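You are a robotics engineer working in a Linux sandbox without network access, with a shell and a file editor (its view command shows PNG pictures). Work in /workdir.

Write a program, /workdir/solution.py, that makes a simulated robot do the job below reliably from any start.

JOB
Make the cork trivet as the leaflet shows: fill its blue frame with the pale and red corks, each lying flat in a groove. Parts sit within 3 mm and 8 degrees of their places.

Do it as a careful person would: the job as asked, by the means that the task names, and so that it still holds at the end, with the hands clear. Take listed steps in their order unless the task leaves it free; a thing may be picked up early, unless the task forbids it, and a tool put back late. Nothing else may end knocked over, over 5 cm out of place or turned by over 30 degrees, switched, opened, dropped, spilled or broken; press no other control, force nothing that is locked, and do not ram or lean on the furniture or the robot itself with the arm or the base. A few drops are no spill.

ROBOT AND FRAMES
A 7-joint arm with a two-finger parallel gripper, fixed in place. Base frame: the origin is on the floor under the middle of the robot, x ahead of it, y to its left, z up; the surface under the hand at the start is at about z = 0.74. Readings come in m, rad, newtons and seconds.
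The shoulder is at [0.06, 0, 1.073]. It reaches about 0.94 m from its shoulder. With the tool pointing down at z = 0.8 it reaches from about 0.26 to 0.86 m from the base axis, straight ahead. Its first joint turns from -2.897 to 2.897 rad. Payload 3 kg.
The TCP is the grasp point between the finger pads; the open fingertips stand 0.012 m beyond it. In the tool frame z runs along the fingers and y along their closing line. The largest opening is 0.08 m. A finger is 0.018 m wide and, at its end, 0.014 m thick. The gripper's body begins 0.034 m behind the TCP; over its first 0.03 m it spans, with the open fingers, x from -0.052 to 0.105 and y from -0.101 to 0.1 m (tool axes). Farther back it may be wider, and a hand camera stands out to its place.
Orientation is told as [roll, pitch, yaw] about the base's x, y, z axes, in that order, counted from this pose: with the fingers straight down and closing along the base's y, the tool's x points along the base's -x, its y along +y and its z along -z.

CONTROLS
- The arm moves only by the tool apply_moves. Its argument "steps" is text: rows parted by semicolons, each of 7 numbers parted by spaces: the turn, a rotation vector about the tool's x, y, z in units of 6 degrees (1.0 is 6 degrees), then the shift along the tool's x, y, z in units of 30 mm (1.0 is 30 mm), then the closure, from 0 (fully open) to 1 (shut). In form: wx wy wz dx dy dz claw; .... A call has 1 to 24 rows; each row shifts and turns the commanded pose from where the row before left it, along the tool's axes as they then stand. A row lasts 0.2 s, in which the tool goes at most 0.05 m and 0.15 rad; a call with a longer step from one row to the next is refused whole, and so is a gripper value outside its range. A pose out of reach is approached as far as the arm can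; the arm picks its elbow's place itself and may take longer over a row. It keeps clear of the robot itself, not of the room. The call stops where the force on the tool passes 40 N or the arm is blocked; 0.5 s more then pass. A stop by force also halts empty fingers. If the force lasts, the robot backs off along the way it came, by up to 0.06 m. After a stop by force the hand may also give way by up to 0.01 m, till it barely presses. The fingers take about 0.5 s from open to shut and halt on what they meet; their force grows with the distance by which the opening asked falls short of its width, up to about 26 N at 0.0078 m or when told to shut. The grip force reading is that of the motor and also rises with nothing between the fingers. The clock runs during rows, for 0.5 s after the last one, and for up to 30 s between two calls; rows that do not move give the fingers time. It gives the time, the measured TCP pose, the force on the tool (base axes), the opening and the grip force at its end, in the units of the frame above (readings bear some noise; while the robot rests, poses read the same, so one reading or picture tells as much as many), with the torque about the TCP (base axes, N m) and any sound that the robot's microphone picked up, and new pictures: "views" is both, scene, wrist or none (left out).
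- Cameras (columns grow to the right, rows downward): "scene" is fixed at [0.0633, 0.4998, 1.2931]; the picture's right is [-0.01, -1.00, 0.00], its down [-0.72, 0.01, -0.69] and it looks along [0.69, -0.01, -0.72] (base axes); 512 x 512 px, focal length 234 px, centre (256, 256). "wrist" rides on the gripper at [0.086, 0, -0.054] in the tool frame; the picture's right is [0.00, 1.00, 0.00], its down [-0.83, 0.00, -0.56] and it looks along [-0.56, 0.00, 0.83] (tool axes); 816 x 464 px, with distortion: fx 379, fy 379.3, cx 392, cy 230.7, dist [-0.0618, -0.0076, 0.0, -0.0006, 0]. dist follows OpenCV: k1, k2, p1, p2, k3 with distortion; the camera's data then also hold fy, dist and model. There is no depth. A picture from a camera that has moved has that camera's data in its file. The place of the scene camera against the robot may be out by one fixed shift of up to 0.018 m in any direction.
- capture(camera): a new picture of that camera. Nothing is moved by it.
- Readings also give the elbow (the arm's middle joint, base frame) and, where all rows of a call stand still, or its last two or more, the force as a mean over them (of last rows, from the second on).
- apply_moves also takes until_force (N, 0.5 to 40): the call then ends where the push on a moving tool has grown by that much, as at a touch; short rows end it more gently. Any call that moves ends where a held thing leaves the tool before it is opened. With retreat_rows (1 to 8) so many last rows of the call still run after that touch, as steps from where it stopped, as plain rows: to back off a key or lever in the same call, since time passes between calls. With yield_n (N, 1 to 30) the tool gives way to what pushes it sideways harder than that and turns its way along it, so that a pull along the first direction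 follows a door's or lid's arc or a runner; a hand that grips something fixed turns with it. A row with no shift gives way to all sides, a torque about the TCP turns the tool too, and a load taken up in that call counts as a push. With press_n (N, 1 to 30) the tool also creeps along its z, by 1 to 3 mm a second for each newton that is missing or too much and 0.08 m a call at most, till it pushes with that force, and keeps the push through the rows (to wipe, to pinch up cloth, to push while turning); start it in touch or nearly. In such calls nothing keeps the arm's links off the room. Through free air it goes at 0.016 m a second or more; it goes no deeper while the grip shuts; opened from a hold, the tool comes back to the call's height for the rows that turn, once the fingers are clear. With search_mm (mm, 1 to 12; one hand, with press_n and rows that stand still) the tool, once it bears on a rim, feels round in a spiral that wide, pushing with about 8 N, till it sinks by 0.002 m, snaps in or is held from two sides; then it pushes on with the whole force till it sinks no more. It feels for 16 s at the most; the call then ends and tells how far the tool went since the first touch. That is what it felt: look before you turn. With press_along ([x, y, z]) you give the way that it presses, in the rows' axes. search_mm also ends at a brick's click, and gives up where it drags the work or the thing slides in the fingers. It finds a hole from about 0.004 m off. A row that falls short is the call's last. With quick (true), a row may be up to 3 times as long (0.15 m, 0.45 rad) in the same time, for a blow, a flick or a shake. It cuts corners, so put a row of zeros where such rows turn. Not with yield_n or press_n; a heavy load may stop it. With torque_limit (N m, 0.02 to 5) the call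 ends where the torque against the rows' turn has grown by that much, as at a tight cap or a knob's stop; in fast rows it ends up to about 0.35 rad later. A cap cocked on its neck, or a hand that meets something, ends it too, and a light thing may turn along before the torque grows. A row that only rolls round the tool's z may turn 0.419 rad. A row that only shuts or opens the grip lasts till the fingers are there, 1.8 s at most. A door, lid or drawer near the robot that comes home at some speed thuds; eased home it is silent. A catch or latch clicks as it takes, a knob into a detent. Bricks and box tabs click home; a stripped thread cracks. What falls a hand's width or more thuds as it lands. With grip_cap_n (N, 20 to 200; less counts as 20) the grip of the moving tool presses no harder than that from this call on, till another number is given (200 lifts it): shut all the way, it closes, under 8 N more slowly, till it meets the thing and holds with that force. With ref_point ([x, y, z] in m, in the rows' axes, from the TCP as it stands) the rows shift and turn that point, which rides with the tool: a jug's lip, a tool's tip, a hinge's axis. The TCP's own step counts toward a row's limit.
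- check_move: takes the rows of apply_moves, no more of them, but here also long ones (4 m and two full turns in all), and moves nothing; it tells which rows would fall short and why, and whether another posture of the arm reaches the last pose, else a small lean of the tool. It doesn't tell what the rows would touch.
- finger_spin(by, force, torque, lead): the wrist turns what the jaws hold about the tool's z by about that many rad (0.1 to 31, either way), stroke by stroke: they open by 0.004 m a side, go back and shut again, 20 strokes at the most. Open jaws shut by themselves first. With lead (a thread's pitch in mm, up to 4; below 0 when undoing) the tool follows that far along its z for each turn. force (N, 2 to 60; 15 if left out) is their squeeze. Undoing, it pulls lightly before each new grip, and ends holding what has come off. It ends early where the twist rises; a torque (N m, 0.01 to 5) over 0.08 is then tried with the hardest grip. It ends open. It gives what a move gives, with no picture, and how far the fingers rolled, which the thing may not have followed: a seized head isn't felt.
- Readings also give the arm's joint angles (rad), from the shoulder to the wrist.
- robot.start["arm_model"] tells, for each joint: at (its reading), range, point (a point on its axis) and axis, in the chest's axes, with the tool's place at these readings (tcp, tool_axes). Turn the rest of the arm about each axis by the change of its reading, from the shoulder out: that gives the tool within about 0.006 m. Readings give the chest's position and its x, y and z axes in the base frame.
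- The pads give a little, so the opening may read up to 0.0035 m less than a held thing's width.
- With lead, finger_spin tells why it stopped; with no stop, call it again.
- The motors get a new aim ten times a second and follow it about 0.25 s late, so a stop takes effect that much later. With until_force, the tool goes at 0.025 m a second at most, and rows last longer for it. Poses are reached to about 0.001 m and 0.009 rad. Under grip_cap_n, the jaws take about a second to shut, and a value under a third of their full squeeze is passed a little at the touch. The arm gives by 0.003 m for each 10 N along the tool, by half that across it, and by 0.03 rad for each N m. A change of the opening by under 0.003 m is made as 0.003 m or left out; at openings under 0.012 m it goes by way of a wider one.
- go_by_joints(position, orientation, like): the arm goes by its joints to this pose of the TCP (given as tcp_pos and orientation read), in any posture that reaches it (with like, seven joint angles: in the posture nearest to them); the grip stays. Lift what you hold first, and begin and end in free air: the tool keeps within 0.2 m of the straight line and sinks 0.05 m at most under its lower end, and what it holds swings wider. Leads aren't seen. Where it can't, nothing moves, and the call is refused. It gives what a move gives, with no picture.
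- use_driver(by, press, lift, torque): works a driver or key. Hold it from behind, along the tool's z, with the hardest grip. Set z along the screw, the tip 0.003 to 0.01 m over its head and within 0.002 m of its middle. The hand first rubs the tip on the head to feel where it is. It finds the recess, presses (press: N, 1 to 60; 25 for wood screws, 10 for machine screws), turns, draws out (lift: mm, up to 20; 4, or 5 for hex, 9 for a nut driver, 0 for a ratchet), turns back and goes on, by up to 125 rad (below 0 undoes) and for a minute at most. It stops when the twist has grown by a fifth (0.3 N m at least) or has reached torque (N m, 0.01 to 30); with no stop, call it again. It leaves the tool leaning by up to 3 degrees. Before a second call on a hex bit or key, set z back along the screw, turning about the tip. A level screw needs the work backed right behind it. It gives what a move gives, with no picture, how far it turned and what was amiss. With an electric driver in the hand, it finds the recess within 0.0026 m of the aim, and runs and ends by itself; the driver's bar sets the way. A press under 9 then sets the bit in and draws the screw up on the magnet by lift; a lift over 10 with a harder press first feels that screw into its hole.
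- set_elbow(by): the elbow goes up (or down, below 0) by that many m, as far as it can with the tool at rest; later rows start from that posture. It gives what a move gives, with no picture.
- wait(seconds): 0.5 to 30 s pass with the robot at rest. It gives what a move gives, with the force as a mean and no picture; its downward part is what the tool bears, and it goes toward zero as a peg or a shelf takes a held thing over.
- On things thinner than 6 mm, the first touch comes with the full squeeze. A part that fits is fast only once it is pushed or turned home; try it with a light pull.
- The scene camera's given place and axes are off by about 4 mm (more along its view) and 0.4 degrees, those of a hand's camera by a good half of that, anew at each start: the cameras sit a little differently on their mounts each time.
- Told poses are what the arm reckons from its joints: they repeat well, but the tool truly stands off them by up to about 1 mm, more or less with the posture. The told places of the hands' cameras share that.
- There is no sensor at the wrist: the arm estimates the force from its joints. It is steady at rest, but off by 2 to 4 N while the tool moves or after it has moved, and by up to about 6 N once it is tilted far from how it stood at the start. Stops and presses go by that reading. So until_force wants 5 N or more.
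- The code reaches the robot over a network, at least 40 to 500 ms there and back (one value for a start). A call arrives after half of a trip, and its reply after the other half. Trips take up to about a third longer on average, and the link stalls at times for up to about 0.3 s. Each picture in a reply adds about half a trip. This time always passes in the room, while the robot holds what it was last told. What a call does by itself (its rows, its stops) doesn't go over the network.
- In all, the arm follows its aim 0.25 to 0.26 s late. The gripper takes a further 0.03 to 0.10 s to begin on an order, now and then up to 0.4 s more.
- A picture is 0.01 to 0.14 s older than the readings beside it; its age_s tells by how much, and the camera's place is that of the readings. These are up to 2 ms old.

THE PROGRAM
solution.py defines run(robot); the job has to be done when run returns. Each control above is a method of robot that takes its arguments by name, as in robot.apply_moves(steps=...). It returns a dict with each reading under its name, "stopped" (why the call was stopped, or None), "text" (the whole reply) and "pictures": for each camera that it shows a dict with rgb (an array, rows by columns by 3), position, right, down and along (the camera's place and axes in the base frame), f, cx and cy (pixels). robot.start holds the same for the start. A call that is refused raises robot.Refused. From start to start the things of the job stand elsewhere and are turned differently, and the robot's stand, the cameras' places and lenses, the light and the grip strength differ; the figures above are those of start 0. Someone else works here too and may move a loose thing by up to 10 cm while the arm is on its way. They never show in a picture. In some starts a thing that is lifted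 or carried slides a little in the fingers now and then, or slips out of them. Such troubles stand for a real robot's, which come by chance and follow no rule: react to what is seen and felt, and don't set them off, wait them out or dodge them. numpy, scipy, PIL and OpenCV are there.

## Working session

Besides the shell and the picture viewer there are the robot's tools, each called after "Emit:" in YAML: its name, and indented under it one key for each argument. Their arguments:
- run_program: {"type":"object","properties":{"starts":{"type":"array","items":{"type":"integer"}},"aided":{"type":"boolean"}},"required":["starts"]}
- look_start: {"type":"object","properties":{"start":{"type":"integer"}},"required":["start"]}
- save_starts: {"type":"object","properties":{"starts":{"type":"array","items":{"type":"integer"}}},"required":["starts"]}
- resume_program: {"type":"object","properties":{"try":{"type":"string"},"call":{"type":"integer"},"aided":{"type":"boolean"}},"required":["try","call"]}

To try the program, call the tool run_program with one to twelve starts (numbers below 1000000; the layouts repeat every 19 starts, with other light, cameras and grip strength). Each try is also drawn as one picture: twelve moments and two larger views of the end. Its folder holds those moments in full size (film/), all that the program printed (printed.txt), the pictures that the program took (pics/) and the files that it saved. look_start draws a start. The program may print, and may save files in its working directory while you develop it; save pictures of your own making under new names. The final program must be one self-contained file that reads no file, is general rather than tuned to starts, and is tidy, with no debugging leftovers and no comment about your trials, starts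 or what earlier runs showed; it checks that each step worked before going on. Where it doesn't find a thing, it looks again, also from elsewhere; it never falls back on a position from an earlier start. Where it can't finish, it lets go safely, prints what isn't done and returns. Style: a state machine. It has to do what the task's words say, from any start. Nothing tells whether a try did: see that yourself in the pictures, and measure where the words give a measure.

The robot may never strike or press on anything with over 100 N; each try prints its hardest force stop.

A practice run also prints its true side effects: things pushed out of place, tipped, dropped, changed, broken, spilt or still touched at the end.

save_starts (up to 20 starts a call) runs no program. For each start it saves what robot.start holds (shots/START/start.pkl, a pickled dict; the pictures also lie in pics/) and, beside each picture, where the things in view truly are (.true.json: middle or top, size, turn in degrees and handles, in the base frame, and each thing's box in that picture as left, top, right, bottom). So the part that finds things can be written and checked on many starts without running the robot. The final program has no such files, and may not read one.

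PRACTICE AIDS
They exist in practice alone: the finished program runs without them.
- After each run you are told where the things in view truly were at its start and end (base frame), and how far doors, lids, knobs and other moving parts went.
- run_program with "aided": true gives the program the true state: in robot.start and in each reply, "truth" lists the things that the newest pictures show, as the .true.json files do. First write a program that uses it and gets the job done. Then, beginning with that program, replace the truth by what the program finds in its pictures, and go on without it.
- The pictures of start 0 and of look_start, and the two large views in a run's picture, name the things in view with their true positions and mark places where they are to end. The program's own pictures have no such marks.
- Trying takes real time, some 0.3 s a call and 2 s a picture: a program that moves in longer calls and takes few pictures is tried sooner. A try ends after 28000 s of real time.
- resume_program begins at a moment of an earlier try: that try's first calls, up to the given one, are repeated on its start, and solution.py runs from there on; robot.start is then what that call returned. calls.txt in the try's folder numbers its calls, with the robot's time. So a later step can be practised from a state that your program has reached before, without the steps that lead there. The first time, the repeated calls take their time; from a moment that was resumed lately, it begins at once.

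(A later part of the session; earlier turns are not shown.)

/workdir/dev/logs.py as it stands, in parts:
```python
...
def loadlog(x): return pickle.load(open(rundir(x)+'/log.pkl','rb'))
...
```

View /workdir/runs/013_start14/film.png

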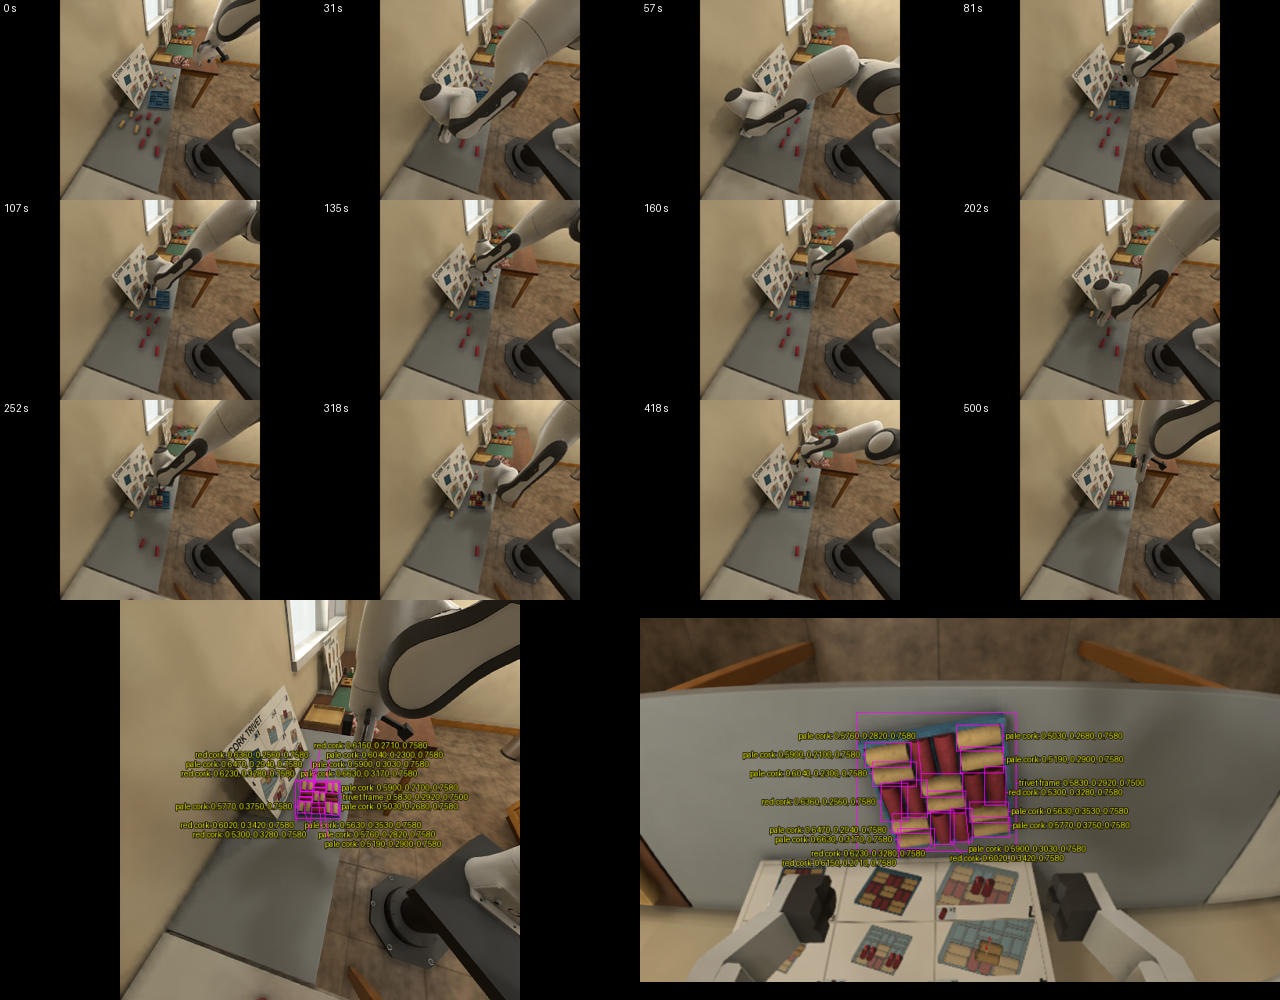

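```bash
cd /workdir/dev; cat > t_events.py <<'E'
from logs import *
for d in sorted(sum((glob.glob(f'/workdir/runs/{p}*') for p in sys.argv[1:]),[])):
    try: L=loadlog(d)
    except Exception: continue
    last={};out=[]
    for i,(n,kw,r) in enumerate(L):
        if r.get('stopped') and 'force on the tool changed' not in r['stopped']: out.append(f'{i} {r["stopped"][:80]}')
        T=r.get('truth')
        if not T or not r['pictures']: continue
        if i==0: print(T[1]) if d.endswith('start11') else 0
        C=[np.array(t.get('middle',t.get('top'))) for t in T if 'cork' in t['name']]
        F=[np.array(t.get('middle',t.get('top'))) for t in T if 'frame' in t['name']]
        if F:
            if 'f' in last and np.linalg.norm(F[0]-last['f'])>.001: out.append(f'{i} frame moved {F[0]-last["f"]}')
            last['f']=F[0]
        seen=last.setdefault('c',[])
        for c in C:
            if c[2]<0.7525:
                if not any(np.linalg.norm(c-s)<.003 for s in seen):
                    if i>8: out.append(f'{i} new {c.round(3)} near {min(np.linalg.norm(c-s) for s in seen):.3f}')
                    seen.append(c)
    print(d.split('/')[-1],'; '.join(out))
E
python3 t_events.py 012 013
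```

```text
Traceback (most recent call last):
  File "/workdir/dev/t_events.py", line 18, in <module>
    if c[2]<0.7525:
       ~^^^
IndexError: too many indices for array: array is 0-dimensional, but 1 were indexed
```

```bash
cd /workdir/dev; python3 -c "
from logs import *
L=loadlog('013_start11');print(L[0][2]['truth'][:3])"; sed -n 1,30p t_held.py
```

```text
[{'name': 'trivet frame', 'centre': [0.61, 0.307, 0.75], 'size': [0.166, 0.166, 0.02], 'yaw': -137.0, 'tilt': 0, 'foot_top_z': [0.74, 0.76]}, {'name': 'pale cork', 'centre': [0.767, 0.255, 0.751], 'size': [0.022, 0.022, 0.047], 'yaw': 35.0, 'tilt': 90, 'foot_top_z': [0.74, 0.762]}, {'name': 'pale cork', 'centre': [0.642, 0.16, 0.751], 'size': [0.022, 0.022, 0.047], 'yaw': 65.0, 'tilt': 90, 'foot_top_z': [0.74, 0.762]}]
from setup import *
import re
np.set_printoptions(suppress=True,linewidth=150)
for d in sorted(glob.glob(f'/workdir/runs/{sys.argv[1]}*')):
    L=loadlog(d);print(d[-12:]);last=None;E=[]
    for l in open(d+'/trace.txt'):
        if m:=re.match(r'\[(\d+)\] grip (\w+).*\] \[(.*)\] moved',l): last=m[2],m[3]
        if m:=re.match(r'\[(\d+)\] aim \(array\(\[(.*)\]\)',l):
            r=L[int(m[1])][2];tcp,ax=S.measured_pose(r);nom=np.array([0,0,17 if last[0]=='ends' else 9.])
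            if not tcorks(r): continue
            t=min(tcorks(r),key=lambda t:np.linalg.norm(tcp-t['centre']));tr=(t['centre']-tcp)@ax*1e3-nom;fit=np.array(eval(m[2]))
            if np.linalg.norm(tr)<15:
                E.append(fit-tr)
                if abs(tr).max()>1.8 or abs(fit-tr).max()>1.8: print('  ',m[1],last,'true',tr.round(1),'fit',fit,'tilt',t['tilt'],t['name'])
    if E: print('   err',np.mean(E,0).round(2),np.std(E,0).round(2),len(E))
```

```bash
cd /workdir/dev; sed -i "s/t.get('middle',t.get('top'))/t['centre']/; /if i==0: print/d" t_events.py; python3 t_events.py 006 010 012 013; python3 t_held.py 013
```

```text
/013_start11
   45 ('sides', '-59.   0.  -0.') true [-0.3  0.3 -1.9] fit [-0.7 -0.  -0.5] tilt 90 pale cork
   err [ 0.23 -0.17  0.05] [0.46 0.29 0.64] 15
/013_start13
   104 ('ends', '53.  0.  0.') true [ 1.3 -0.4  2.1] fit [1.  0.  1.3] tilt 90 red cork
   123 ('ends', '76.  0.  0.') true [ 0.3 -1.   2.5] fit [1.  0.  1.6] tilt 90 pale cork
   err [ 0.3   0.33 -0.62] [0.48 0.43 0.44] 15
/013_start14
   77 ('ends', '58.  0.  0.') true [-0.8 -0.5  2.6] fit [ 0.3 -0.   1.2] tilt 90 pale cork
   err [ 0.81 -0.21 -0.43] [0.65 0.44 0.73] 15
/013_start15
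   50 ('sides', '-8.  0.  0.') true [ 2.   0.3 -0.3] fit [ 1.   0.  -0.9] tilt 90 red cork
   err [-0.02 -0.3  -0.78] [0.55 0.37 0.37] 16
/013_start16
   err [ 0.47 -0.08 -0.69] [0.57 0.3  0.65] 15
/013_start17
   62 ('ends', '13.  0.  0.') true [-0.9  1.8 -0.3] fit [-1.8 -0.  -0.1] tilt 90 red cork
   80 ('ends', '12.  0.  0.') true [2.7 0.1 0.7] fit [ 1.9 -0.  -1.6] tilt 90 pale cork
   116 ('ends', '58.  0.  0.') true [1.1 1.6 0.1] fit [ 2.9  0.  -1.8] tilt 90 red cork
   125 ('ends', '14.  0.  0.') true [ 2.   0.8 -0.2] fit [-0.3 -0.  -1.3] tilt 89 pale cork
   134 ('ends', '32.  0.  0.') true [2.3 0.4 0.1] fit [ 0.3  0.  -0.6] tilt 89 pale cork
   152 ('sides', '-27.   0.  -0.') true [ 0.4  1.8 -0.1] fit [-0.2 -0.   0.2] tilt 90 pale cork
   190 ('ends', '-6.  0.  0.') true [ 0.4  1.8 -1.1] fit [ 2.3 -0.  -2.4] tilt 90 red cork
   err [-0.61 -0.94 -0.32] [1.25 0.9  0.91] 15
/013_start18
   err [ 0.33  0.07 -0.65] [0.38 0.33 0.3 ] 15Traceback (most recent call last):
  File "/workdir/dev/t_events.py", line 6, in <module>
    for i,(n,kw,r) in enumerate(L):
          ^^^^^^^^
ValueError: too many values to unpack (expected 3)
```

```bash
cd /workdir/dev; python3 t_events.py 010 012 013
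```

```text
010_start10 81 new [0.281 0.529 0.751] near 0.091
010_start12 149 new [0.373 0.588 0.751] near 0.018
010_start6 160 new [0.4   0.576 0.751] near 0.026; 176 new [0.91  0.305 0.751] near 0.040; 222 new [0.337 0.639 0.751] near 0.065
012_start25 151 new [0.399 0.579 0.751] near 0.023; 173 new [0.868 0.276 0.751] near 0.013; 177 new [0.855 0.274 0.751] near 0.013; 181 new [0.845 0.273 0.751] near 0.010; 185 new [0.834 0.271 0.751] near 0.011; 208 new [0.461 0.772 0.751] near 0.013
012_start29 158 new [0.885 0.273 0.751] near 0.009; 162 new [0.878 0.268 0.751] near 0.009; 166 new [0.871 0.264 0.751] near 0.008; 170 new [0.856 0.254 0.751] near 0.018; 175 new [0.845 0.247 0.751] near 0.013
012_start31 23 new [0.256 0.618 0.751] near 0.126; 144 new [0.368 0.589 0.751] near 0.019; 161 new [0.885 0.28  0.751] near 0.009; 165 new [0.877 0.278 0.751] near 0.008; 169 new [0.867 0.276 0.751] near 0.010; 173 new [0.851 0.272 0.751] near 0.016; 177 new [0.835 0.268 0.751] near 0.016; 181 new [0.818 0.264 0.751] near 0.017
013_start11 9 new [0.309 0.529 0.751] near 0.059; 160 new [0.872 0.214 0.751] near 0.018; 164 new [0.863 0.199 0.751] near 0.017; 173 new [0.702 0.185 0.751] near 0.045
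013_start13 
013_start14 143 new [0.447 0.423 0.751] near 0.031; 165 new [0.896 0.133 0.751] near 0.013
013_start15 18 new [0.205 0.579 0.751] near 0.105; 104 new [0.259 0.62  0.751] near 0.068; 153 new [0.277 0.611 0.751] near 0.020; 157 new [0.402 0.69  0.751] near 0.013; 167 new [0.339 0.549 0.751] near 0.006
013_start16 
013_start17 146 new [0.378 0.436 0.751] near 0.018; 162 new [0.869 0.165 0.751] near 0.017; 166 new [0.852 0.163 0.751] near 0.017
013_start18 9 new [0.814 0.169 0.751] near 0.071; 134 new [0.713 0.197 0.751] near 0.041; 161 new [0.874 0.206 0.751] near 0.017; 165 new [0.871 0.189 0.751] near 0.017; 169 new [0.868 0.173 0.751] near 0.016
```

Emit:
run_program:
  starts: [1007,1103,2210,3305,4417,5521,6604,7719,8802,9913,10427,11532]

```text
start 1007: the program ran to its end; ended at 449 s after 186 calls; force stops 0; side effects: none; picture: runs/014_start1007/film.png
truly, at the start (base frame, m): trivet frame middle [0.52, 0.44, 0.75], turned -55.0 degrees; pale cork middle [0.697, 0.373, 0.751], turned 50.0 degrees; pale cork middle [0.579, 0.269, 0.751], turned 92.0 degrees; pale cork middle [0.399, 0.662, 0.751], turned -118.0 degrees; pale cork middle [0.633, 0.203, 0.751], turned -106.0 degrees; pale cork middle [0.468, 0.587, 0.751], turned -153.0 degrees; pale cork middle [0.686, 0.292, 0.751], turned 38.0 degrees; pale cork middle [0.849, 0.322, 0.751], turned 21.0 degrees; pale cork middle [0.734, 0.153, 0.751], turned -107.0 degrees; pale cork middle [0.762, 0.21, 0.751], turned 4.0 degrees; pale cork middle [0.347, 0.637, 0.751], turned -143.0 degrees; red cork middle [0.28, 0.676, 0.751], turned 76.0 degrees; red cork middle [0.346, 0.501, 0.751], turned -127.0 degrees; red cork middle [0.64, 0.36, 0.751], turned 72.0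 degrees; red cork middle [0.4, 0.545, 0.751], turned 4.0 degrees; red cork middle [0.219, 0.665, 0.751], turned -139.0 degrees
truly, at the end (base frame, m): trivet frame middle [0.52, 0.44, 0.75], turned -55.0 degrees; pale cork middle [0.543, 0.519, 0.758], turned -137.0 degrees; pale cork middle [0.581, 0.419, 0.758], turned -137.0 degrees; pale cork middle [0.522, 0.505, 0.758], turned -137.0 degrees; pale cork middle [0.459, 0.46, 0.758], turned 35.0 degrees; pale cork middle [0.509, 0.432, 0.758], turned -145.0 degrees; pale cork middle [0.603, 0.434, 0.758], turned -137.0 degrees; pale cork middle [0.496, 0.36, 0.758], turned -145.0 degrees; pale cork middle [0.518, 0.375, 0.758], turned 35.0 degrees; pale cork middle [0.437, 0.445, 0.758], turned -137.0 degrees; pale cork middle [0.531, 0.447, 0.758], turned 35.0 degrees; red cork middle [0.541, 0.408, 0.758], turned -137.0 degrees; red cork middle [0.498, 0.472, 0.758], turned 124.0 degrees; red cork middle [0.569, 0.458, 0.758], turned 125.0 degrees; red cork middle [0.555, 0.479, 0.758], turned -137.0 degrees; red cork middle [0.469, 0.421, 0.758], turned -55.0 degrees
[186] All corks lie in their grooves. | calls 186 cpu 41

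start 1103: the program ran to its end; ended at 466 s after 183 calls; force stops 0; side effects: none; picture: runs/014_start1103/film.png
truly, at the start (base frame, m): trivet frame middle [0.545, 0.394, 0.75], turned 136.0 degrees; pale cork middle [0.709, 0.323, 0.751], turned 57.0 degrees; pale cork middle [0.61, 0.227, 0.751], turned 58.0 degrees; pale cork middle [0.379, 0.608, 0.751], turned -112.0 degrees; pale cork middle [0.57, 0.194, 0.751], turned -137.0 degrees; pale cork middle [0.477, 0.565, 0.751], turned -108.0 degrees; pale cork middle [0.694, 0.233, 0.751], turned 61.0 degrees; pale cork middle [0.864, 0.278, 0.751], turned 14.0 degrees; pale cork middle [0.667, 0.117, 0.751], turned -93.0 degrees; pale cork middle [0.849, 0.216, 0.751], turned 58.0 degrees; pale cork middle [0.359, 0.544, 0.751], turned -150.0 degrees; red cork middle [0.363, 0.714, 0.751], turned 61.0 degrees; red cork middle [0.42, 0.333, 0.751], turned -161.0 degrees; red cork middle [0.625, 0.283, 0.751], turned 64.0 degrees; red cork middle [0.375, 0.425, 0.751], turned -4.0 degrees; red cork middle [0.315, 0.642, 0.751], turned 43.0 degrees
truly, at the end (base frame, m): trivet frame middle [0.545, 0.394, 0.75], turned 136.0 degrees; pale cork middle [0.48, 0.402, 0.758], turned -134.0 degrees; pale cork middle [0.534, 0.459, 0.758], turned 46.0 degrees; pale cork middle [0.553, 0.404, 0.758], turned 46.0 degrees; pale cork middle [0.627, 0.405, 0.758], turned 46.0 degrees; pale cork middle [0.538, 0.313, 0.758], turned 46.0 degrees; pale cork middle [0.61, 0.387, 0.758], turned 46.0 degrees; pale cork middle [0.556, 0.331, 0.758], turned -134.0 degrees; pale cork middle [0.536, 0.385, 0.758], turned -134.0 degrees; pale cork middle [0.463, 0.383, 0.758], turned -134.0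 degrees; pale cork middle [0.552, 0.477, 0.758], turned -121.0 degrees; red cork middle [0.519, 0.349, 0.758], turned -95.0 degrees; red cork middle [0.517, 0.421, 0.758], turned -108.0 degrees; red cork middle [0.59, 0.423, 0.758], turned -120.0 degrees; red cork middle [0.57, 0.441, 0.758], turned 136.0 degrees; red cork middle [0.591, 0.35, 0.758], turned -104.0 degrees
[183] All corks lie in their grooves. | calls 183 cpu 70

start 2210: the program ran to its end; ended at 515 s after 224 calls; force stops 0; side effects: none; picture: runs/014_start2210/film.png
truly, at the start (base frame, m): trivet frame middle [0.564, 0.412, 0.75], turned 52.0 degrees; pale cork middle [0.72, 0.329, 0.751], turned 57.0 degrees; pale cork middle [0.625, 0.268, 0.751], turned 79.0 degrees; pale cork middle [0.49, 0.667, 0.751], turned -90.0 degrees; pale cork middle [0.705, 0.204, 0.751], turned -109.0 degrees; pale cork middle [0.504, 0.549, 0.751], turned -141.0 degrees; pale cork middle [0.591, 0.231, 0.751], turned 39.0 degrees; pale cork middle [0.881, 0.278, 0.751], turned 9.0 degrees; pale cork middle [0.76, 0.097, 0.751], turned -148.0 degrees; pale cork middle [0.795, 0.165, 0.751], turned 24.0 degrees; pale cork middle [0.423, 0.649, 0.751], turned -126.0 degrees; red cork middle [0.388, 0.599, 0.751], turned 98.0 degrees; red cork middle [0.397, 0.501, 0.751], turned -166.0 degrees; red cork middle [0.683, 0.295, 0.751], turned 65.0 degrees; red cork middle [0.464, 0.513, 0.751], turned 29.0 degrees; red cork middle [0.473, 0.776, 0.751], turned 21.0 degrees
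truly, at the end (base frame, m): trivet frame middle [0.564, 0.412, 0.75], turned 52.0 degrees; pale cork middle [0.562, 0.347, 0.758], turned 142.0 degrees; pale cork middle [0.647, 0.412, 0.758], turned -38.0 degrees; pale cork middle [0.501, 0.395, 0.758], turned 142.0 degrees; pale cork middle [0.627, 0.428, 0.758], turned 133.0 degrees; pale cork middle [0.574, 0.403, 0.758], turned 132.0 degrees; pale cork middle [0.583, 0.331, 0.758], turned 116.0 degrees; pale cork middle [0.482, 0.41, 0.758], turned -38.0 degrees; pale cork middle [0.545, 0.492, 0.758], turned 140.0 degrees; pale cork middle [0.566, 0.476, 0.758], turned -38.0 degrees; pale cork middle [0.553, 0.42, 0.758], turned 142.0 degrees; red cork middle [0.525, 0.361, 0.758], turned 52.0 degrees; red cork middle [0.588, 0.443, 0.758], turned 52.0 degrees; red cork middle [0.597, 0.37, 0.758], turned 127.0 degrees; red cork middle [0.613, 0.39, 0.758], turned 52.0 degrees; red cork middle [0.531, 0.453, 0.758], turned -129.0 degrees
[224] All corks lie in their grooves. | calls 224 cpu 60

start 3305: the program ran to its end; ended at 497 s after 204 calls; force stops 0; side effects: none; picture: runs/014_start3305/film.png
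truly, at the start (base frame, m): trivet frame middle [0.589, 0.329, 0.75], turned -124.0 degrees; pale cork middle [0.78, 0.263, 0.751], turned 31.0 degrees; pale cork middle [0.627, 0.152, 0.751], turned 55.0 degrees; pale cork middle [0.488, 0.556, 0.751], turned -116.0 degrees; pale cork middle [0.736, 0.098, 0.751], turned -115.0 degrees; pale cork middle [0.543, 0.496, 0.751], turned -139.0 degrees; pale cork middle [0.878, 0.223, 0.751], turned 77.0 degrees; pale cork middle [0.87, 0.123, 0.751], turned 68.0 degrees; pale cork middle [0.666, 0.085, 0.751], turned -129.0 degrees; pale cork middle [0.768, -0.002, 0.751], turned 14.0 degrees; pale cork middle [0.396, 0.481, 0.751], turned -123.0 degrees; red cork middle [0.35, 0.566, 0.751], turned 60.0 degrees; red cork middle [0.402, 0.353, 0.751], turned -148.0 degrees; red cork middle [0.743, 0.169, 0.751], turned 64.0 degrees; red cork middle [0.457, 0.425, 0.751], turned 13.0 degrees; red cork middle [0.383, 0.603, 0.751], turned 29.0 degrees
truly, at the end (base frame, m): trivet frame middle [0.589, 0.329, 0.75], turned -124.0 degrees; pale cork middle [0.563, 0.408, 0.758], turned 146.0 degrees; pale cork middle [0.671, 0.337, 0.758], turned -100.0 degrees; pale cork middle [0.586, 0.394, 0.758], turned -33.0 degrees; pale cork middle [0.649, 0.351, 0.758], turned 146.0 degrees; pale cork middle [0.579, 0.337, 0.758], turned -34.0 degrees; pale cork middle [0.506, 0.322, 0.758], turned -34.0 degrees; pale cork middle [0.529, 0.308, 0.758], turned 146.0 degrees; pale cork middle [0.614, 0.251, 0.758], turned -160.0 degrees; pale cork middle [0.6, 0.322, 0.758], turned -34.0 degrees; pale cork middle [0.593, 0.265, 0.758], turned -34.0 degrees; red cork middle [0.568, 0.298, 0.758], turned 56.0 degrees;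 red cork middle [0.625, 0.291, 0.758], turned -130.0 degrees; red cork middle [0.639, 0.312, 0.758], turned -127.0 degrees; red cork middle [0.61, 0.362, 0.758], turned -125.0 degrees; red cork middle [0.553, 0.369, 0.758], turned 56.0 degrees
[204] All corks lie in their grooves. | calls 204 cpu 60

start 4417: the program ran to its end; ended at 498 s after 194 calls; force stops 0; side effects: none; picture: runs/014_start4417/film.png
truly, at the start (base frame, m): trivet frame middle [0.547, 0.337, 0.75], turned -59.0 degrees; pale cork middle [0.721, 0.287, 0.751], turned 30.0 degrees; pale cork middle [0.603, 0.192, 0.751], turned 53.0 degrees; pale cork middle [0.435, 0.551, 0.751], turned -98.0 degrees; pale cork middle [0.683, 0.128, 0.751], turned -108.0 degrees; pale cork middle [0.504, 0.521, 0.751], turned -137.0 degrees; pale cork middle [0.717, 0.171, 0.751], turned 37.0 degrees; pale cork middle [0.888, 0.217, 0.751], turned 51.0 degrees; pale cork middle [0.736, 0.078, 0.751], turned -108.0 degrees; pale cork middle [0.823, 0.094, 0.751], turned 24.0 degrees; pale cork middle [0.4, 0.513, 0.751], turned -140.0 degrees; red cork middle [0.338, 0.559, 0.751], turned 95.0 degrees; red cork middle [0.406, 0.411, 0.751], turned -137.0 degrees; red cork middle [0.671, 0.245, 0.751], turned 52.0 degrees; red cork middle [0.469, 0.485, 0.751], turned 38.0 degrees; red cork middle [0.343, 0.668, 0.751], turned 23.0 degrees
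truly, at the end (base frame, m): trivet frame middle [0.547, 0.337, 0.75], turned -59.0 degrees; pale cork middle [0.555, 0.401, 0.758], turned -143.0 degrees; pale cork middle [0.629, 0.326, 0.758], turned 24.0 degrees; pale cork middle [0.541, 0.273, 0.758], turned -150.0 degrees; pale cork middle [0.558, 0.343, 0.758], turned -149.0 degrees; pale cork middle [0.488, 0.362, 0.758], turned -150.0 degrees; pale cork middle [0.607, 0.312, 0.758], turned 19.0 degrees; pale cork middle [0.518, 0.259, 0.758], turned 31.0 degrees; pale cork middle [0.466, 0.349, 0.758], turned 31.0 degrees; pale cork middle [0.537, 0.331, 0.758], turned -107.0 degrees; pale cork middle [0.577, 0.415, 0.758], turned -146.0 degrees; red cork middle [0.566, 0.304, 0.758], turned 121.0 degrees; red cork middle [0.528, 0.37, 0.758], turned -140.0 degrees; red cork middle [0.598, 0.352, 0.758], turned 140.0 degrees; red cork middle [0.586, 0.375, 0.758], turned 144.0 degrees; red cork middle [0.497, 0.321, 0.758], turned -79.0 degrees
[194] All corks lie in their grooves. | calls 194 cpu 40

start 5521: the program ran to its end; ended at 483 s after 205 calls; force stops 0; side effects: none; picture: runs/014_start5521/film.png
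truly, at the start (base frame, m): trivet frame middle [0.61, 0.307, 0.75], turned -137.0 degrees; pale cork middle [0.767, 0.255, 0.751], turned 35.0 degrees; pale cork middle [0.642, 0.16, 0.751], turned 65.0 degrees; pale cork middle [0.481, 0.53, 0.751], turned -115.0 degrees; pale cork middle [0.701, 0.12, 0.751], turned -149.0 degrees; pale cork middle [0.538, 0.456, 0.751], turned -155.0 degrees; pale cork middle [0.779, 0.163, 0.751], turned 41.0 degrees; pale cork middle [0.881, 0.23, 0.751], turned 60.0 degrees; pale cork middle [0.733, 0.056, 0.751], turned -139.0 degrees; pale cork middle [0.798, 0.066, 0.751], turned 58.0 degrees; pale cork middle [0.421, 0.505, 0.751], turned 179.0 degrees; red cork middle [0.352, 0.57, 0.751], turned 28.0 degrees; red cork middle [0.442, 0.342, 0.751], turned -153.0 degrees; red cork middle [0.731, 0.22, 0.751], turned 36.0 degrees; red cork middle [0.474, 0.428, 0.751], turned 19.0 degrees; red cork middle [0.441, 0.643, 0.751], turned 18.0 degrees
truly, at the end (base frame, m): trivet frame middle [0.61, 0.307, 0.75], turned -137.0 degrees; pale cork middle [0.616, 0.225, 0.758], turned 133.0 degrees; pale cork middle [0.603, 0.389, 0.758], turned 143.0 degrees; pale cork middle [0.674, 0.315, 0.758], turned 134.0 degrees; pale cork middle [0.621, 0.371, 0.758], turned 143.0 degrees; pale cork middle [0.6, 0.243, 0.758], turned 133.0 degrees; pale cork middle [0.546, 0.299, 0.758], turned -47.0 degrees; pale cork middle [0.692, 0.295, 0.758], turned -38.0 degrees; pale cork middle [0.602, 0.316, 0.758], turned -47.0 degrees; pale cork middle [0.62, 0.298, 0.758], turned -47.0 degrees; pale cork middle [0.528, 0.318, 0.758], turned 145.0 degrees; red cork middle [0.638, 0.334, 0.758], turned 43.0 degrees; red cork middle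 [0.584, 0.353, 0.758], turned 144.0 degrees; red cork middle [0.582, 0.281, 0.758], turned 43.0 degrees; red cork middle [0.565, 0.335, 0.758], turned -137.0 degrees; red cork middle [0.635, 0.26, 0.758], turned -137.0 degrees
[205] All corks lie in their grooves. | calls 205 cpu 58

start 6604: the program ran to its end; ended at 607 s after 256 calls; force stops 0; side effects: none; picture: runs/014_start6604/film.png
truly, at the start (base frame, m): trivet frame middle [0.61, 0.307, 0.75], turned -137.0 degrees; pale cork middle [0.767, 0.255, 0.751], turned 35.0 degrees; pale cork middle [0.642, 0.16, 0.751], turned 65.0 degrees; pale cork middle [0.481, 0.53, 0.751], turned -115.0 degrees; pale cork middle [0.701, 0.12, 0.751], turned -149.0 degrees; pale cork middle [0.538, 0.456, 0.751], turned -155.0 degrees; pale cork middle [0.779, 0.163, 0.751], turned 41.0 degrees; pale cork middle [0.881, 0.23, 0.751], turned 60.0 degrees; pale cork middle [0.733, 0.056, 0.751], turned -139.0 degrees; pale cork middle [0.798, 0.066, 0.751], turned 58.0 degrees; pale cork middle [0.421, 0.505, 0.751], turned 179.0 degrees; red cork middle [0.442, 0.342, 0.751], turned -153.0 degrees; red cork middle [0.731, 0.22, 0.751], turned 36.0 degrees; red cork middle [0.474, 0.428, 0.751], turned 19.0 degrees; red cork middle [0.309, 0.529, 0.751], turned -99.0 degrees; red cork middle [0.841, 0.177, 0.751], turned 45.0 degrees
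truly, at the end (base frame, m): trivet frame middle [0.61, 0.307, 0.75], turned -137.0 degrees; pale cork middle [0.617, 0.224, 0.758], turned 133.0 degrees; pale cork middle [0.603, 0.389, 0.758], turned 94.0 degrees; pale cork middle [0.674, 0.314, 0.758], turned -47.0 degrees; pale cork middle [0.619, 0.298, 0.758], turned 94.0 degrees; pale cork middle [0.621, 0.37, 0.758], turned 94.0 degrees; pale cork middle [0.546, 0.3, 0.758], turned 94.0 degrees; pale cork middle [0.692, 0.295, 0.758], turned -86.0 degrees; pale cork middle [0.599, 0.243, 0.758], turned -47.0 degrees; pale cork middle [0.601, 0.316, 0.758], turned 94.0 degrees; pale cork middle [0.528, 0.318, 0.758], turned -47.0 degrees; red cork middle [0.638, 0.333, 0.758], turned -137.0 degrees; red cork middle [0.584, 0.353, 0.758], turned -137.0 degrees; red cork middle [0.566, 0.336, 0.758], turned -137.0 degrees; red cork middle [0.582, 0.281, 0.758], turned 94.0 degrees; red cork middle [0.637, 0.261, 0.758], turned 43.0 degrees
[256] All corks lie in their grooves. | calls 256 cpu 76

start 7719: the program ran to its end; ended at 417 s after 185 calls; force stops 0; side effects: none; picture: runs/014_start7719/film.png
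truly, at the start (base frame, m): trivet frame middle [0.565, 0.267, 0.75], turned -152.0 degrees; pale cork middle [0.72, 0.198, 0.751], turned 52.0 degrees; pale cork middle [0.619, 0.099, 0.751], turned 64.0 degrees; pale cork middle [0.447, 0.504, 0.751], turned -126.0 degrees; pale cork middle [0.664, 0.035, 0.751], turned -100.0 degrees; pale cork middle [0.507, 0.459, 0.751], turned -134.0 degrees; pale cork middle [0.732, 0.114, 0.751], turned 28.0 degrees; pale cork middle [0.873, 0.132, 0.751], turned 45.0 degrees; pale cork middle [0.778, -0.036, 0.751], turned -126.0 degrees; pale cork middle [0.836, 0.038, 0.751], turned 5.0 degrees; pale cork middle [0.386, 0.47, 0.751], turned -151.0 degrees; red cork middle [0.334, 0.52, 0.751], turned 64.0 degrees; red cork middle [0.371, 0.337, 0.751], turned -156.0 degrees; red cork middle [0.671, 0.164, 0.751], turned 61.0 degrees; red cork middle [0.472, 0.388, 0.751], turned 0.0 degrees; red cork middle [0.463, 0.566, 0.751], turned 20.0 degrees
truly, at the end (base frame, m): trivet frame middle [0.565, 0.267, 0.75], turned -152.0 degrees; pale cork middle [0.489, 0.301, 0.758], turned 11.0 degrees; pale cork middle [0.501, 0.278, 0.758], turned 11.0 degrees; pale cork middle [0.56, 0.279, 0.758], turned 11.0 degrees; pale cork middle [0.581, 0.349, 0.758], turned 11.0 degrees; pale cork middle [0.629, 0.256, 0.758], turned 118.0 degrees; pale cork middle [0.593, 0.325, 0.758], turned 11.0 degrees; pale cork middle [0.64, 0.235, 0.758], turned 118.0 degrees; pale cork middle [0.55, 0.186, 0.758], turned 11.0 degrees; pale cork middle [0.571, 0.255, 0.758], turned -62.0 degrees; pale cork middle [0.538, 0.209, 0.758], turned 11.0 degrees; red cork middle [0.599, 0.285, 0.758], turned 11.0 degrees; red cork middle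 [0.529, 0.306, 0.758], turned -152.0 degrees; red cork middle [0.53, 0.249, 0.758], turned 28.0 degrees; red cork middle [0.553, 0.319, 0.758], turned 11.0 degrees; red cork middle [0.577, 0.216, 0.758], turned -152.0 degrees
[185] All corks lie in their grooves. | calls 185 cpu 40

start 8802: the program ran to its end; ended at 435 s after 181 calls; force stops 0; side effects: none; picture: runs/014_start8802/film.png
truly, at the start (base frame, m): trivet frame middle [0.565, 0.267, 0.75], turned -152.0 degrees; pale cork middle [0.72, 0.198, 0.751], turned 52.0 degrees; pale cork middle [0.619, 0.099, 0.751], turned 64.0 degrees; pale cork middle [0.447, 0.504, 0.751], turned -126.0 degrees; pale cork middle [0.664, 0.035, 0.751], turned -100.0 degrees; pale cork middle [0.507, 0.459, 0.751], turned -134.0 degrees; pale cork middle [0.732, 0.114, 0.751], turned 28.0 degrees; pale cork middle [0.873, 0.132, 0.751], turned 45.0 degrees; pale cork middle [0.778, -0.036, 0.751], turned -126.0 degrees; pale cork middle [0.836, 0.038, 0.751], turned 5.0 degrees; pale cork middle [0.386, 0.47, 0.751], turned -151.0 degrees; red cork middle [0.334, 0.52, 0.751], turned 64.0 degrees; red cork middle [0.371, 0.337, 0.751], turned -156.0 degrees; red cork middle [0.671, 0.164, 0.751], turned 61.0 degrees; red cork middle [0.472, 0.388, 0.751], turned 0.0 degrees; red cork middle [0.463, 0.566, 0.751], turned 20.0 degrees
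truly, at the end (base frame, m): trivet frame middle [0.565, 0.267, 0.75], turned -152.0 degrees; pale cork middle [0.49, 0.301, 0.758], turned 90.0 degrees; pale cork middle [0.502, 0.277, 0.758], turned 90.0 degrees; pale cork middle [0.571, 0.255, 0.758], turned -62.0 degrees; pale cork middle [0.581, 0.348, 0.758], turned -62.0 degrees; pale cork middle [0.628, 0.257, 0.758], turned 118.0 degrees; pale cork middle [0.593, 0.326, 0.758], turned 90.0 degrees; pale cork middle [0.641, 0.234, 0.758], turned 118.0 degrees; pale cork middle [0.549, 0.186, 0.758], turned 90.0 degrees; pale cork middle [0.56, 0.278, 0.758], turned -62.0 degrees; pale cork middle [0.538, 0.209, 0.758], turned 118.0 degrees; red cork middle [0.599, 0.285, 0.758], turned 91.0 degrees; red cork middle [0.529, 0.306, 0.758], turned -153.0 degrees; red cork middle [0.531, 0.249, 0.758], turned 91.0 degrees; red cork middle [0.552, 0.318, 0.758], turned -153.0 degrees; red cork middle [0.577, 0.215, 0.758], turned -152.0 degrees
[181] All corks lie in their grooves. | calls 181 cpu 36

start 9913: the program ran to its end; ended at 464 s after 196 calls; force stops 0; side effects: none; picture: runs/014_start9913/film.png
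truly, at the start (base frame, m): trivet frame middle [0.583, 0.292, 0.75], turned -34.0 degrees; pale cork middle [0.746, 0.257, 0.751], turned 25.0 degrees; pale cork middle [0.654, 0.16, 0.751], turned 90.0 degrees; pale cork middle [0.53, 0.608, 0.751], turned -139.0 degrees; pale cork middle [0.714, 0.094, 0.751], turned -109.0 degrees; pale cork middle [0.566, 0.532, 0.751], turned -123.0 degrees; pale cork middle [0.767, 0.125, 0.751], turned 55.0 degrees; pale cork middle [0.906, 0.142, 0.751], turned 42.0 degrees; pale cork middle [0.752, 0.014, 0.751], turned -122.0 degrees; pale cork middle [0.865, 0.109, 0.751], turned 30.0 degrees; pale cork middle [0.449, 0.538, 0.751], turned -137.0 degrees; red cork middle [0.398, 0.478, 0.751], turned 57.0 degrees; red cork middle [0.434, 0.395, 0.751], turned -154.0 degrees; red cork middle [0.726, 0.188, 0.751], turned 76.0 degrees; red cork middle [0.516, 0.496, 0.751], turned 13.0 degrees; red cork middle [0.356, 0.538, 0.751], turned 39.0 degrees
truly, at the end (base frame, m): trivet frame middle [0.583, 0.292, 0.75], turned -34.0 degrees; pale cork middle [0.505, 0.268, 0.758], turned -125.0 degrees; pale cork middle [0.661, 0.317, 0.758], turned -139.0 degrees; pale cork middle [0.562, 0.354, 0.758], turned -139.0 degrees; pale cork middle [0.591, 0.303, 0.758], turned 56.0 degrees; pale cork middle [0.604, 0.231, 0.758], turned 55.0 degrees; pale cork middle [0.648, 0.295, 0.758], turned 56.0 degrees; pale cork middle [0.59, 0.21, 0.758], turned 56.0 degrees; pale cork middle [0.576, 0.282, 0.758], turned -139.0 degrees; pale cork middle [0.519, 0.29, 0.758], turned -124.0 degrees; pale cork middle [0.576, 0.375, 0.758], turned -139.0 degrees; red cork middle [0.53, 0.329, 0.758], turned -34.0 degrees; red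 cork middle [0.602, 0.342, 0.758], turned -139.0 degrees; red cork middle [0.622, 0.329, 0.758], turned 146.0 degrees; red cork middle [0.636, 0.256, 0.758], turned -139.0 degrees; red cork middle [0.615, 0.271, 0.758], turned 146.0 degrees
[196] All corks lie in their grooves. | calls 196 cpu 43

start 10427: the program ran to its end; ended at 432 s after 198 calls; force stops 0; side effects: none; picture: runs/014_start10427/film.png
truly, at the start (base frame, m): trivet frame middle [0.487, 0.415, 0.75], turned -61.0 degrees; pale cork middle [0.643, 0.366, 0.751], turned 43.0 degrees; pale cork middle [0.571, 0.253, 0.751], turned 60.0 degrees; pale cork middle [0.411, 0.7, 0.751], turned -129.0 degrees; pale cork middle [0.557, 0.2, 0.751], turned -138.0 degrees; pale cork middle [0.424, 0.573, 0.751], turned -119.0 degrees; pale cork middle [0.657, 0.247, 0.751], turned 39.0 degrees; pale cork middle [0.806, 0.278, 0.751], turned 63.0 degrees; pale cork middle [0.672, 0.154, 0.751], turned -144.0 degrees; pale cork middle [0.776, 0.183, 0.751], turned 30.0 degrees; pale cork middle [0.341, 0.615, 0.751], turned -144.0 degrees; red cork middle [0.223, 0.682, 0.751], turned 89.0 degrees; red cork middle [0.325, 0.485, 0.751], turned -141.0 degrees; red cork middle [0.622, 0.316, 0.751], turned 82.0 degrees; red cork middle [0.344, 0.546, 0.751], turned 24.0 degrees; red cork middle [0.374, 0.776, 0.751], turned 9.0 degrees
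truly, at the end (base frame, m): trivet frame middle [0.487, 0.415, 0.75], turned -61.0 degrees; pale cork middle [0.429, 0.441, 0.758], turned -151.0 degrees; pale cork middle [0.569, 0.4, 0.758], turned 117.0 degrees; pale cork middle [0.456, 0.338, 0.758], turned 29.0 degrees; pale cork middle [0.498, 0.421, 0.758], turned 29.0 degrees; pale cork middle [0.518, 0.492, 0.758], turned -157.0 degrees; pale cork middle [0.546, 0.388, 0.758], turned 116.0 degrees; pale cork middle [0.478, 0.351, 0.758], turned -151.0 degrees; pale cork middle [0.475, 0.409, 0.758], turned -152.0 degrees; pale cork middle [0.405, 0.429, 0.758], turned 29.0 degrees; pale cork middle [0.496, 0.479, 0.758], turned -151.0 degrees; red cork middle [0.435, 0.4, 0.758], turned -61.0 degrees; red cork middle [0.468, 0.449, 0.758], turned -139.0 degrees; red cork middle [0.538, 0.428, 0.758], turned -165.0 degrees; red cork middle [0.526, 0.451, 0.758], turned -165.0 degrees; red cork middle [0.448, 0.379, 0.758], turned -115.0 degrees
[198] All corks lie in their grooves. | calls 198 cpu 46

start 11532: the program ran to its end; ended at 489 s after 210 calls; force stops 0; side effects: none; picture: runs/014_start11532/film.png
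truly, at the start (base frame, m): trivet frame middle [0.589, 0.329, 0.75], turned -124.0 degrees; pale cork middle [0.78, 0.263, 0.751], turned 31.0 degrees; pale cork middle [0.627, 0.152, 0.751], turned 55.0 degrees; pale cork middle [0.488, 0.556, 0.751], turned -116.0 degrees; pale cork middle [0.736, 0.098, 0.751], turned -115.0 degrees; pale cork middle [0.543, 0.496, 0.751], turned -139.0 degrees; pale cork middle [0.878, 0.223, 0.751], turned 77.0 degrees; pale cork middle [0.87, 0.123, 0.751], turned 68.0 degrees; pale cork middle [0.666, 0.085, 0.751], turned -129.0 degrees; pale cork middle [0.768, -0.002, 0.751], turned 14.0 degrees; pale cork middle [0.396, 0.481, 0.751], turned -123.0 degrees; red cork middle [0.35, 0.566, 0.751], turned 60.0 degrees; red cork middle [0.402, 0.353, 0.751], turned -148.0 degrees; red cork middle [0.743, 0.169, 0.751], turned 64.0 degrees; red cork middle [0.457, 0.425, 0.751], turned 13.0 degrees; red cork middle [0.383, 0.603, 0.751], turned 29.0 degrees
truly, at the end (base frame, m): trivet frame middle [0.589, 0.329, 0.75], turned -124.0 degrees; pale cork middle [0.563, 0.408, 0.758], turned 146.0 degrees; pale cork middle [0.671, 0.337, 0.758], turned -58.0 degrees; pale cork middle [0.585, 0.393, 0.758], turned -34.0 degrees; pale cork middle [0.649, 0.351, 0.758], turned 146.0 degrees; pale cork middle [0.578, 0.337, 0.758], turned 146.0 degrees; pale cork middle [0.506, 0.322, 0.758], turned -34.0 degrees; pale cork middle [0.528, 0.309, 0.758], turned 146.0 degrees; pale cork middle [0.614, 0.251, 0.758], turned -102.0 degrees; pale cork middle [0.599, 0.323, 0.758], turned -66.0 degrees; pale cork middle [0.593, 0.265, 0.758], turned -34.0 degrees; red cork middle [0.554, 0.276, 0.758], turned 56.0 degrees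; red cork middle [0.639, 0.312, 0.758], turned -88.0 degrees; red cork middle [0.625, 0.291, 0.758], turned 57.0 degrees; red cork middle [0.61, 0.363, 0.758], turned 56.0 degrees; red cork middle [0.553, 0.369, 0.758], turned -30.0 degrees
[210] All corks lie in their grooves. | calls 210 cpu 64
```

```bash
cd /workdir; dev/odd.sh 014 | grep -v 'state roll\|\] roll\|state inspect\|inspect 3 \[\|All corks'
```

```text
== 014_start1007
== 014_start10427
[68] aim (array([ 2.4,  0. , -1.2]), (0.1))
[77] aim (array([ 1.1, -0. ,  2. ]), (0.1))
[113] aim (array([1.9, 0. , 2.3]), (0.1))
[149] state put_aside
[163] state put_aside
[197] stray pale False -0.41 (array([0.4786, 0.4095, 0.78  ]), 20)
== 014_start1103
[23] aim (array([ 2.3, -0. , -1.1]), (0.0))
[81] grip ends red [0.4203 0.3338 0.751 ] [19.  0.  0.] moved [ 3.5 -2.2  0. ] 6.5 14.5
[123] aim (array([ 1. , -0. , -2.1]), (0.2))
== 014_start11532
[130] state put_aside
[144] check 0.81 23.5 11.4
[147] groove 13 False 1.0 18.2 0.9 False
[147] stray pale False -0.46 (array([0.5732, 0.3916, 0.7761]), 15)
[162] state put_aside
[209] stray pale False -0.34 (array([0.586 , 0.3273, 0.7759]), 2)
== 014_start2210
[17] check 0.71 24.0 11.7
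[20] groove 0 False 0.95 19.7 2.2 False
[136] aim (array([-1.1, -0. ,  0.4]), (7.6))
[139] check 0.83 24.6 15.8
[142] groove 13 False 0.98 22.8 14.3 False
[142] state shove
[150] groove 13 False 1.0 18.1 0.5 False
[155] state put_aside
[173] state put_aside
[223] stray pale False -0.38 (array([0.4932, 0.4008, 0.7765]), 4)
== 014_start3305
[17] check 0.79 24.4 14.7
[20] groove 0 False 1.0 18.5 1.5 False
[71] aim (array([ 0.4,  0. , -2. ]), (0.2))
[81] lay 4 TOUCH 0.8 [-0.2  0.8  4. ]
[128] check 0.85 23.9 13.2
[131] groove 12 False 1.0 19.3 1.2 False
[131] stray pale False -0.35 (array([0.5871, 0.3268, 0.7756]), 1)
[136] state put_aside
[203] stray pale False -0.31 (array([0.5864, 0.3268, 0.7756]), 1)
== 014_start4417
[68] frame [15.1  9.4  0. ] -0.09 True
[68] state put_aside
[84] aim (array([-2. ,  0. ,  0.5]), (0.1))
== 014_start5521
[35] check 0.77 24.3 12.2
[38] groove 2 False 0.97 17.6 0.8 False
[90] aim (array([ 0.9, -0. ,  2.5]), (0.0))
[144] aim (array([0.6, 0. , 2.2]), (0.0))
[152] state put_aside
[169] state put_aside
== 014_start6604
[32] aim (array([ 3.1, -0. , -3.1]), (4.6))
[33] lay 2 TOUCH 9.8 [-0.5  0.7  4.1]
[35] check 0.82 25.6 13.5
[38] groove 2 False 0.88 24.5 15.7 False
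[38] state shove
[46] groove 2 False 0.87 23.2 11.4 False
[46] state shove
[54] groove 2 False 0.84 23.0 11.6 False
[59] state put_aside
[63] state shove
[71] groove 2 False 0.97 19.2 0.4 False
[80] check 0.79 24.0 13.2
[83] groove 3 False 0.94 18.8 0.1 False
[134] aim (array([ 2.2, -0. , -1.7]), (0.1))
[161] state put_aside
[168] stray pale False -0.16 (array([0.6494, 0.1731, 0.7791]), 49)
[192] aim (array([ 2.2,  0. , -3.1]), (2.3))
[200] state put_aside
[217] state put_aside
[227] aim (array([ 2.5,  0. , -3. ]), (3.4))
[230] check 0.77 24.2 12.7
[233] groove 5 True 0.99 19.4 4.9 False
[233] groove 15 False 1.0 18.6 0.7 False
[255] stray pale False -0.31 (array([0.6083, 0.3035, 0.7762]), 4)
== 014_start7719
[35] check 0.69 24.4 14.4
[38] groove 2 False 1.0 18.2 1.7 False
[48] check 0.85 23.9 14.6
[51] groove 3 False 1.0 17.8 0.7 False
[159] lay 6 TOUCH 0.8 [0.2 0.5 9.2]
== 014_start8802
[44] check 0.88 23.5 14.2
[47] groove 3 False 1.0 18.0 1.2 False
[86] grip ends red [0.6705 0.1637 0.751 ] [62.  0.  0.] moved [-5.5 -0.3  0. ] 6.8 14.5
== 014_start9913
[32] aim (array([ 0.9, -0. , -2. ]), (0.0))
[104] aim (array([1. , 0. , 2.7]), (0.1))
[139] state put_aside
[157] state put_aside
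[195] stray pale False -0.4 (array([0.5779, 0.2905, 0.7776]), 7)
```

```bash
cd /workdir; sed -n '1,140p' runs/014_start6604/trace.txt | grep -v 'False 0.[0-2].*True$\|state choose' | cut -c1-190; python3 dev/logs.py show 014_start6604 "[32,35,37,43,51,55,68,70]" 2
```

```text
[0] state find_frame
[2] spots [np.float64(0.015)]
[2] state find_leaflet
[3] state measure
[8] calibration 0.35965260554867196
[8] corks Counter({'pale': 10, 'red': 8})
[8] state approach
[9] grip ends pale [0.4226 0.5049 0.751 ] [8. 0. 0.] moved [ 0.4 -0.6  0. ] 6.6 14.5
[9] state grasp
[12] gap 0.0462
[13] state carry
[14] state aim
[14] aim (array([ 0.3,  0. , -1.2]), np.float64(0.0))
[14] frame [ 0.9 -1.9  0. ] 0.02 False
[14] state lay
[15] lay 2 None 0.8 [-0.5  0.2  1.5]
[17] state check
[17] frame [ 0.6 -1.7  0. ] -0.16 False
[17] check 0.91 19.0 0.1
[17] state approach
[18] grip ends pale [0.7808 0.1628 0.751 ] [42.  0.  0.] moved [1.  0.2 0. ] 6.6 5.9
[18] state grasp
[21] gap 0.0462
[22] state carry
[23] state aim
[23] aim (array([-0.3,  0. ,  0. ]), np.float64(0.1))
[23] frame [ 0.4 -1.4  0. ] 0.08 False
[23] state lay
[24] lay 2 None 0.8 [0.3 0.7 0.2]
[26] state check
[26] frame [ 0.4 -1.   0. ] 0.07 False
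[26] check 0.88 19.3 0.2
[26] state approach
[27] grip sides pale [0.6433 0.1591 0.751 ] [-25.   0.  -0.] moved [ 0.8 -1.7  0. ] 6.9 6.5
[27] state grasp
[30] gap 0.0211
[31] state carry
[32] state aim
[32] aim (array([ 3.1, -0. , -3.1]), np.float64(4.6))
[32] frame [0.3 0.  0. ] 0.14 False
[32] state lay
[33] lay 2 stopped in row 7: the force on the tool changed by as much as was asked; the commanded pose now lies on the row's line, as far along as the tool got 9.8 [-0.5  0.7  4.1]
[35] state check
[35] frame [0.3 0.1 0. ] -0.12 False
[35] check 0.82 25.6 13.5
[35] state inspect
[38] inspect 3 [-0.1  0.4  0. ] -0.02
[38] groove 0 True 0.85 19.7 0.1 False
[38] groove 1 True 0.83 19.5 0.4 False
[38] groove 2 False 0.88 24.5 15.7 False
[38] stray pale False 0.0 None
[38] stray red False 0.0 None
[38] state shove
[43] state inspect
[46] inspect 3 [-0.1 -0.1  0. ] -0.02
[46] groove 0 True 0.92 19.6 0.1 False
[46] groove 1 True 0.92 19.3 0.8 False
[46] groove 2 False 0.87 23.2 11.4 False
[46] stray pale False 0.0 None
[46] stray red False 0.0 None
[46] state shove
[51] state inspect
[54] inspect 3 [ 0.  -0.3  0. ] 0.02
[54] groove 0 True 0.78 19.2 0.1 False
[54] groove 1 True 0.9 19.3 1.2 False
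[54] groove 2 False 0.84 23.0 11.6 False
[54] stray pale False 0.0 None
[54] stray red False 0.0 None
[54] state approach
[55] grip ends pale [0.5397 0.4558 0.751 ] [23.  0. 12.] moved [ 0.3 -0.7  0. ] 6.6 12.5
[55] state grasp
[58] gap 0.0462
[59] state put_aside
[63] state shove
[68] state inspect
[71] inspect 3 [0.2 0.2 0. ] -0.03
[71] groove 0 True 0.89 19.4 0.6 False
[71] groove 1 True 0.89 19.4 0.6 False
[71] groove 2 False 0.97 19.2 0.4 False
```

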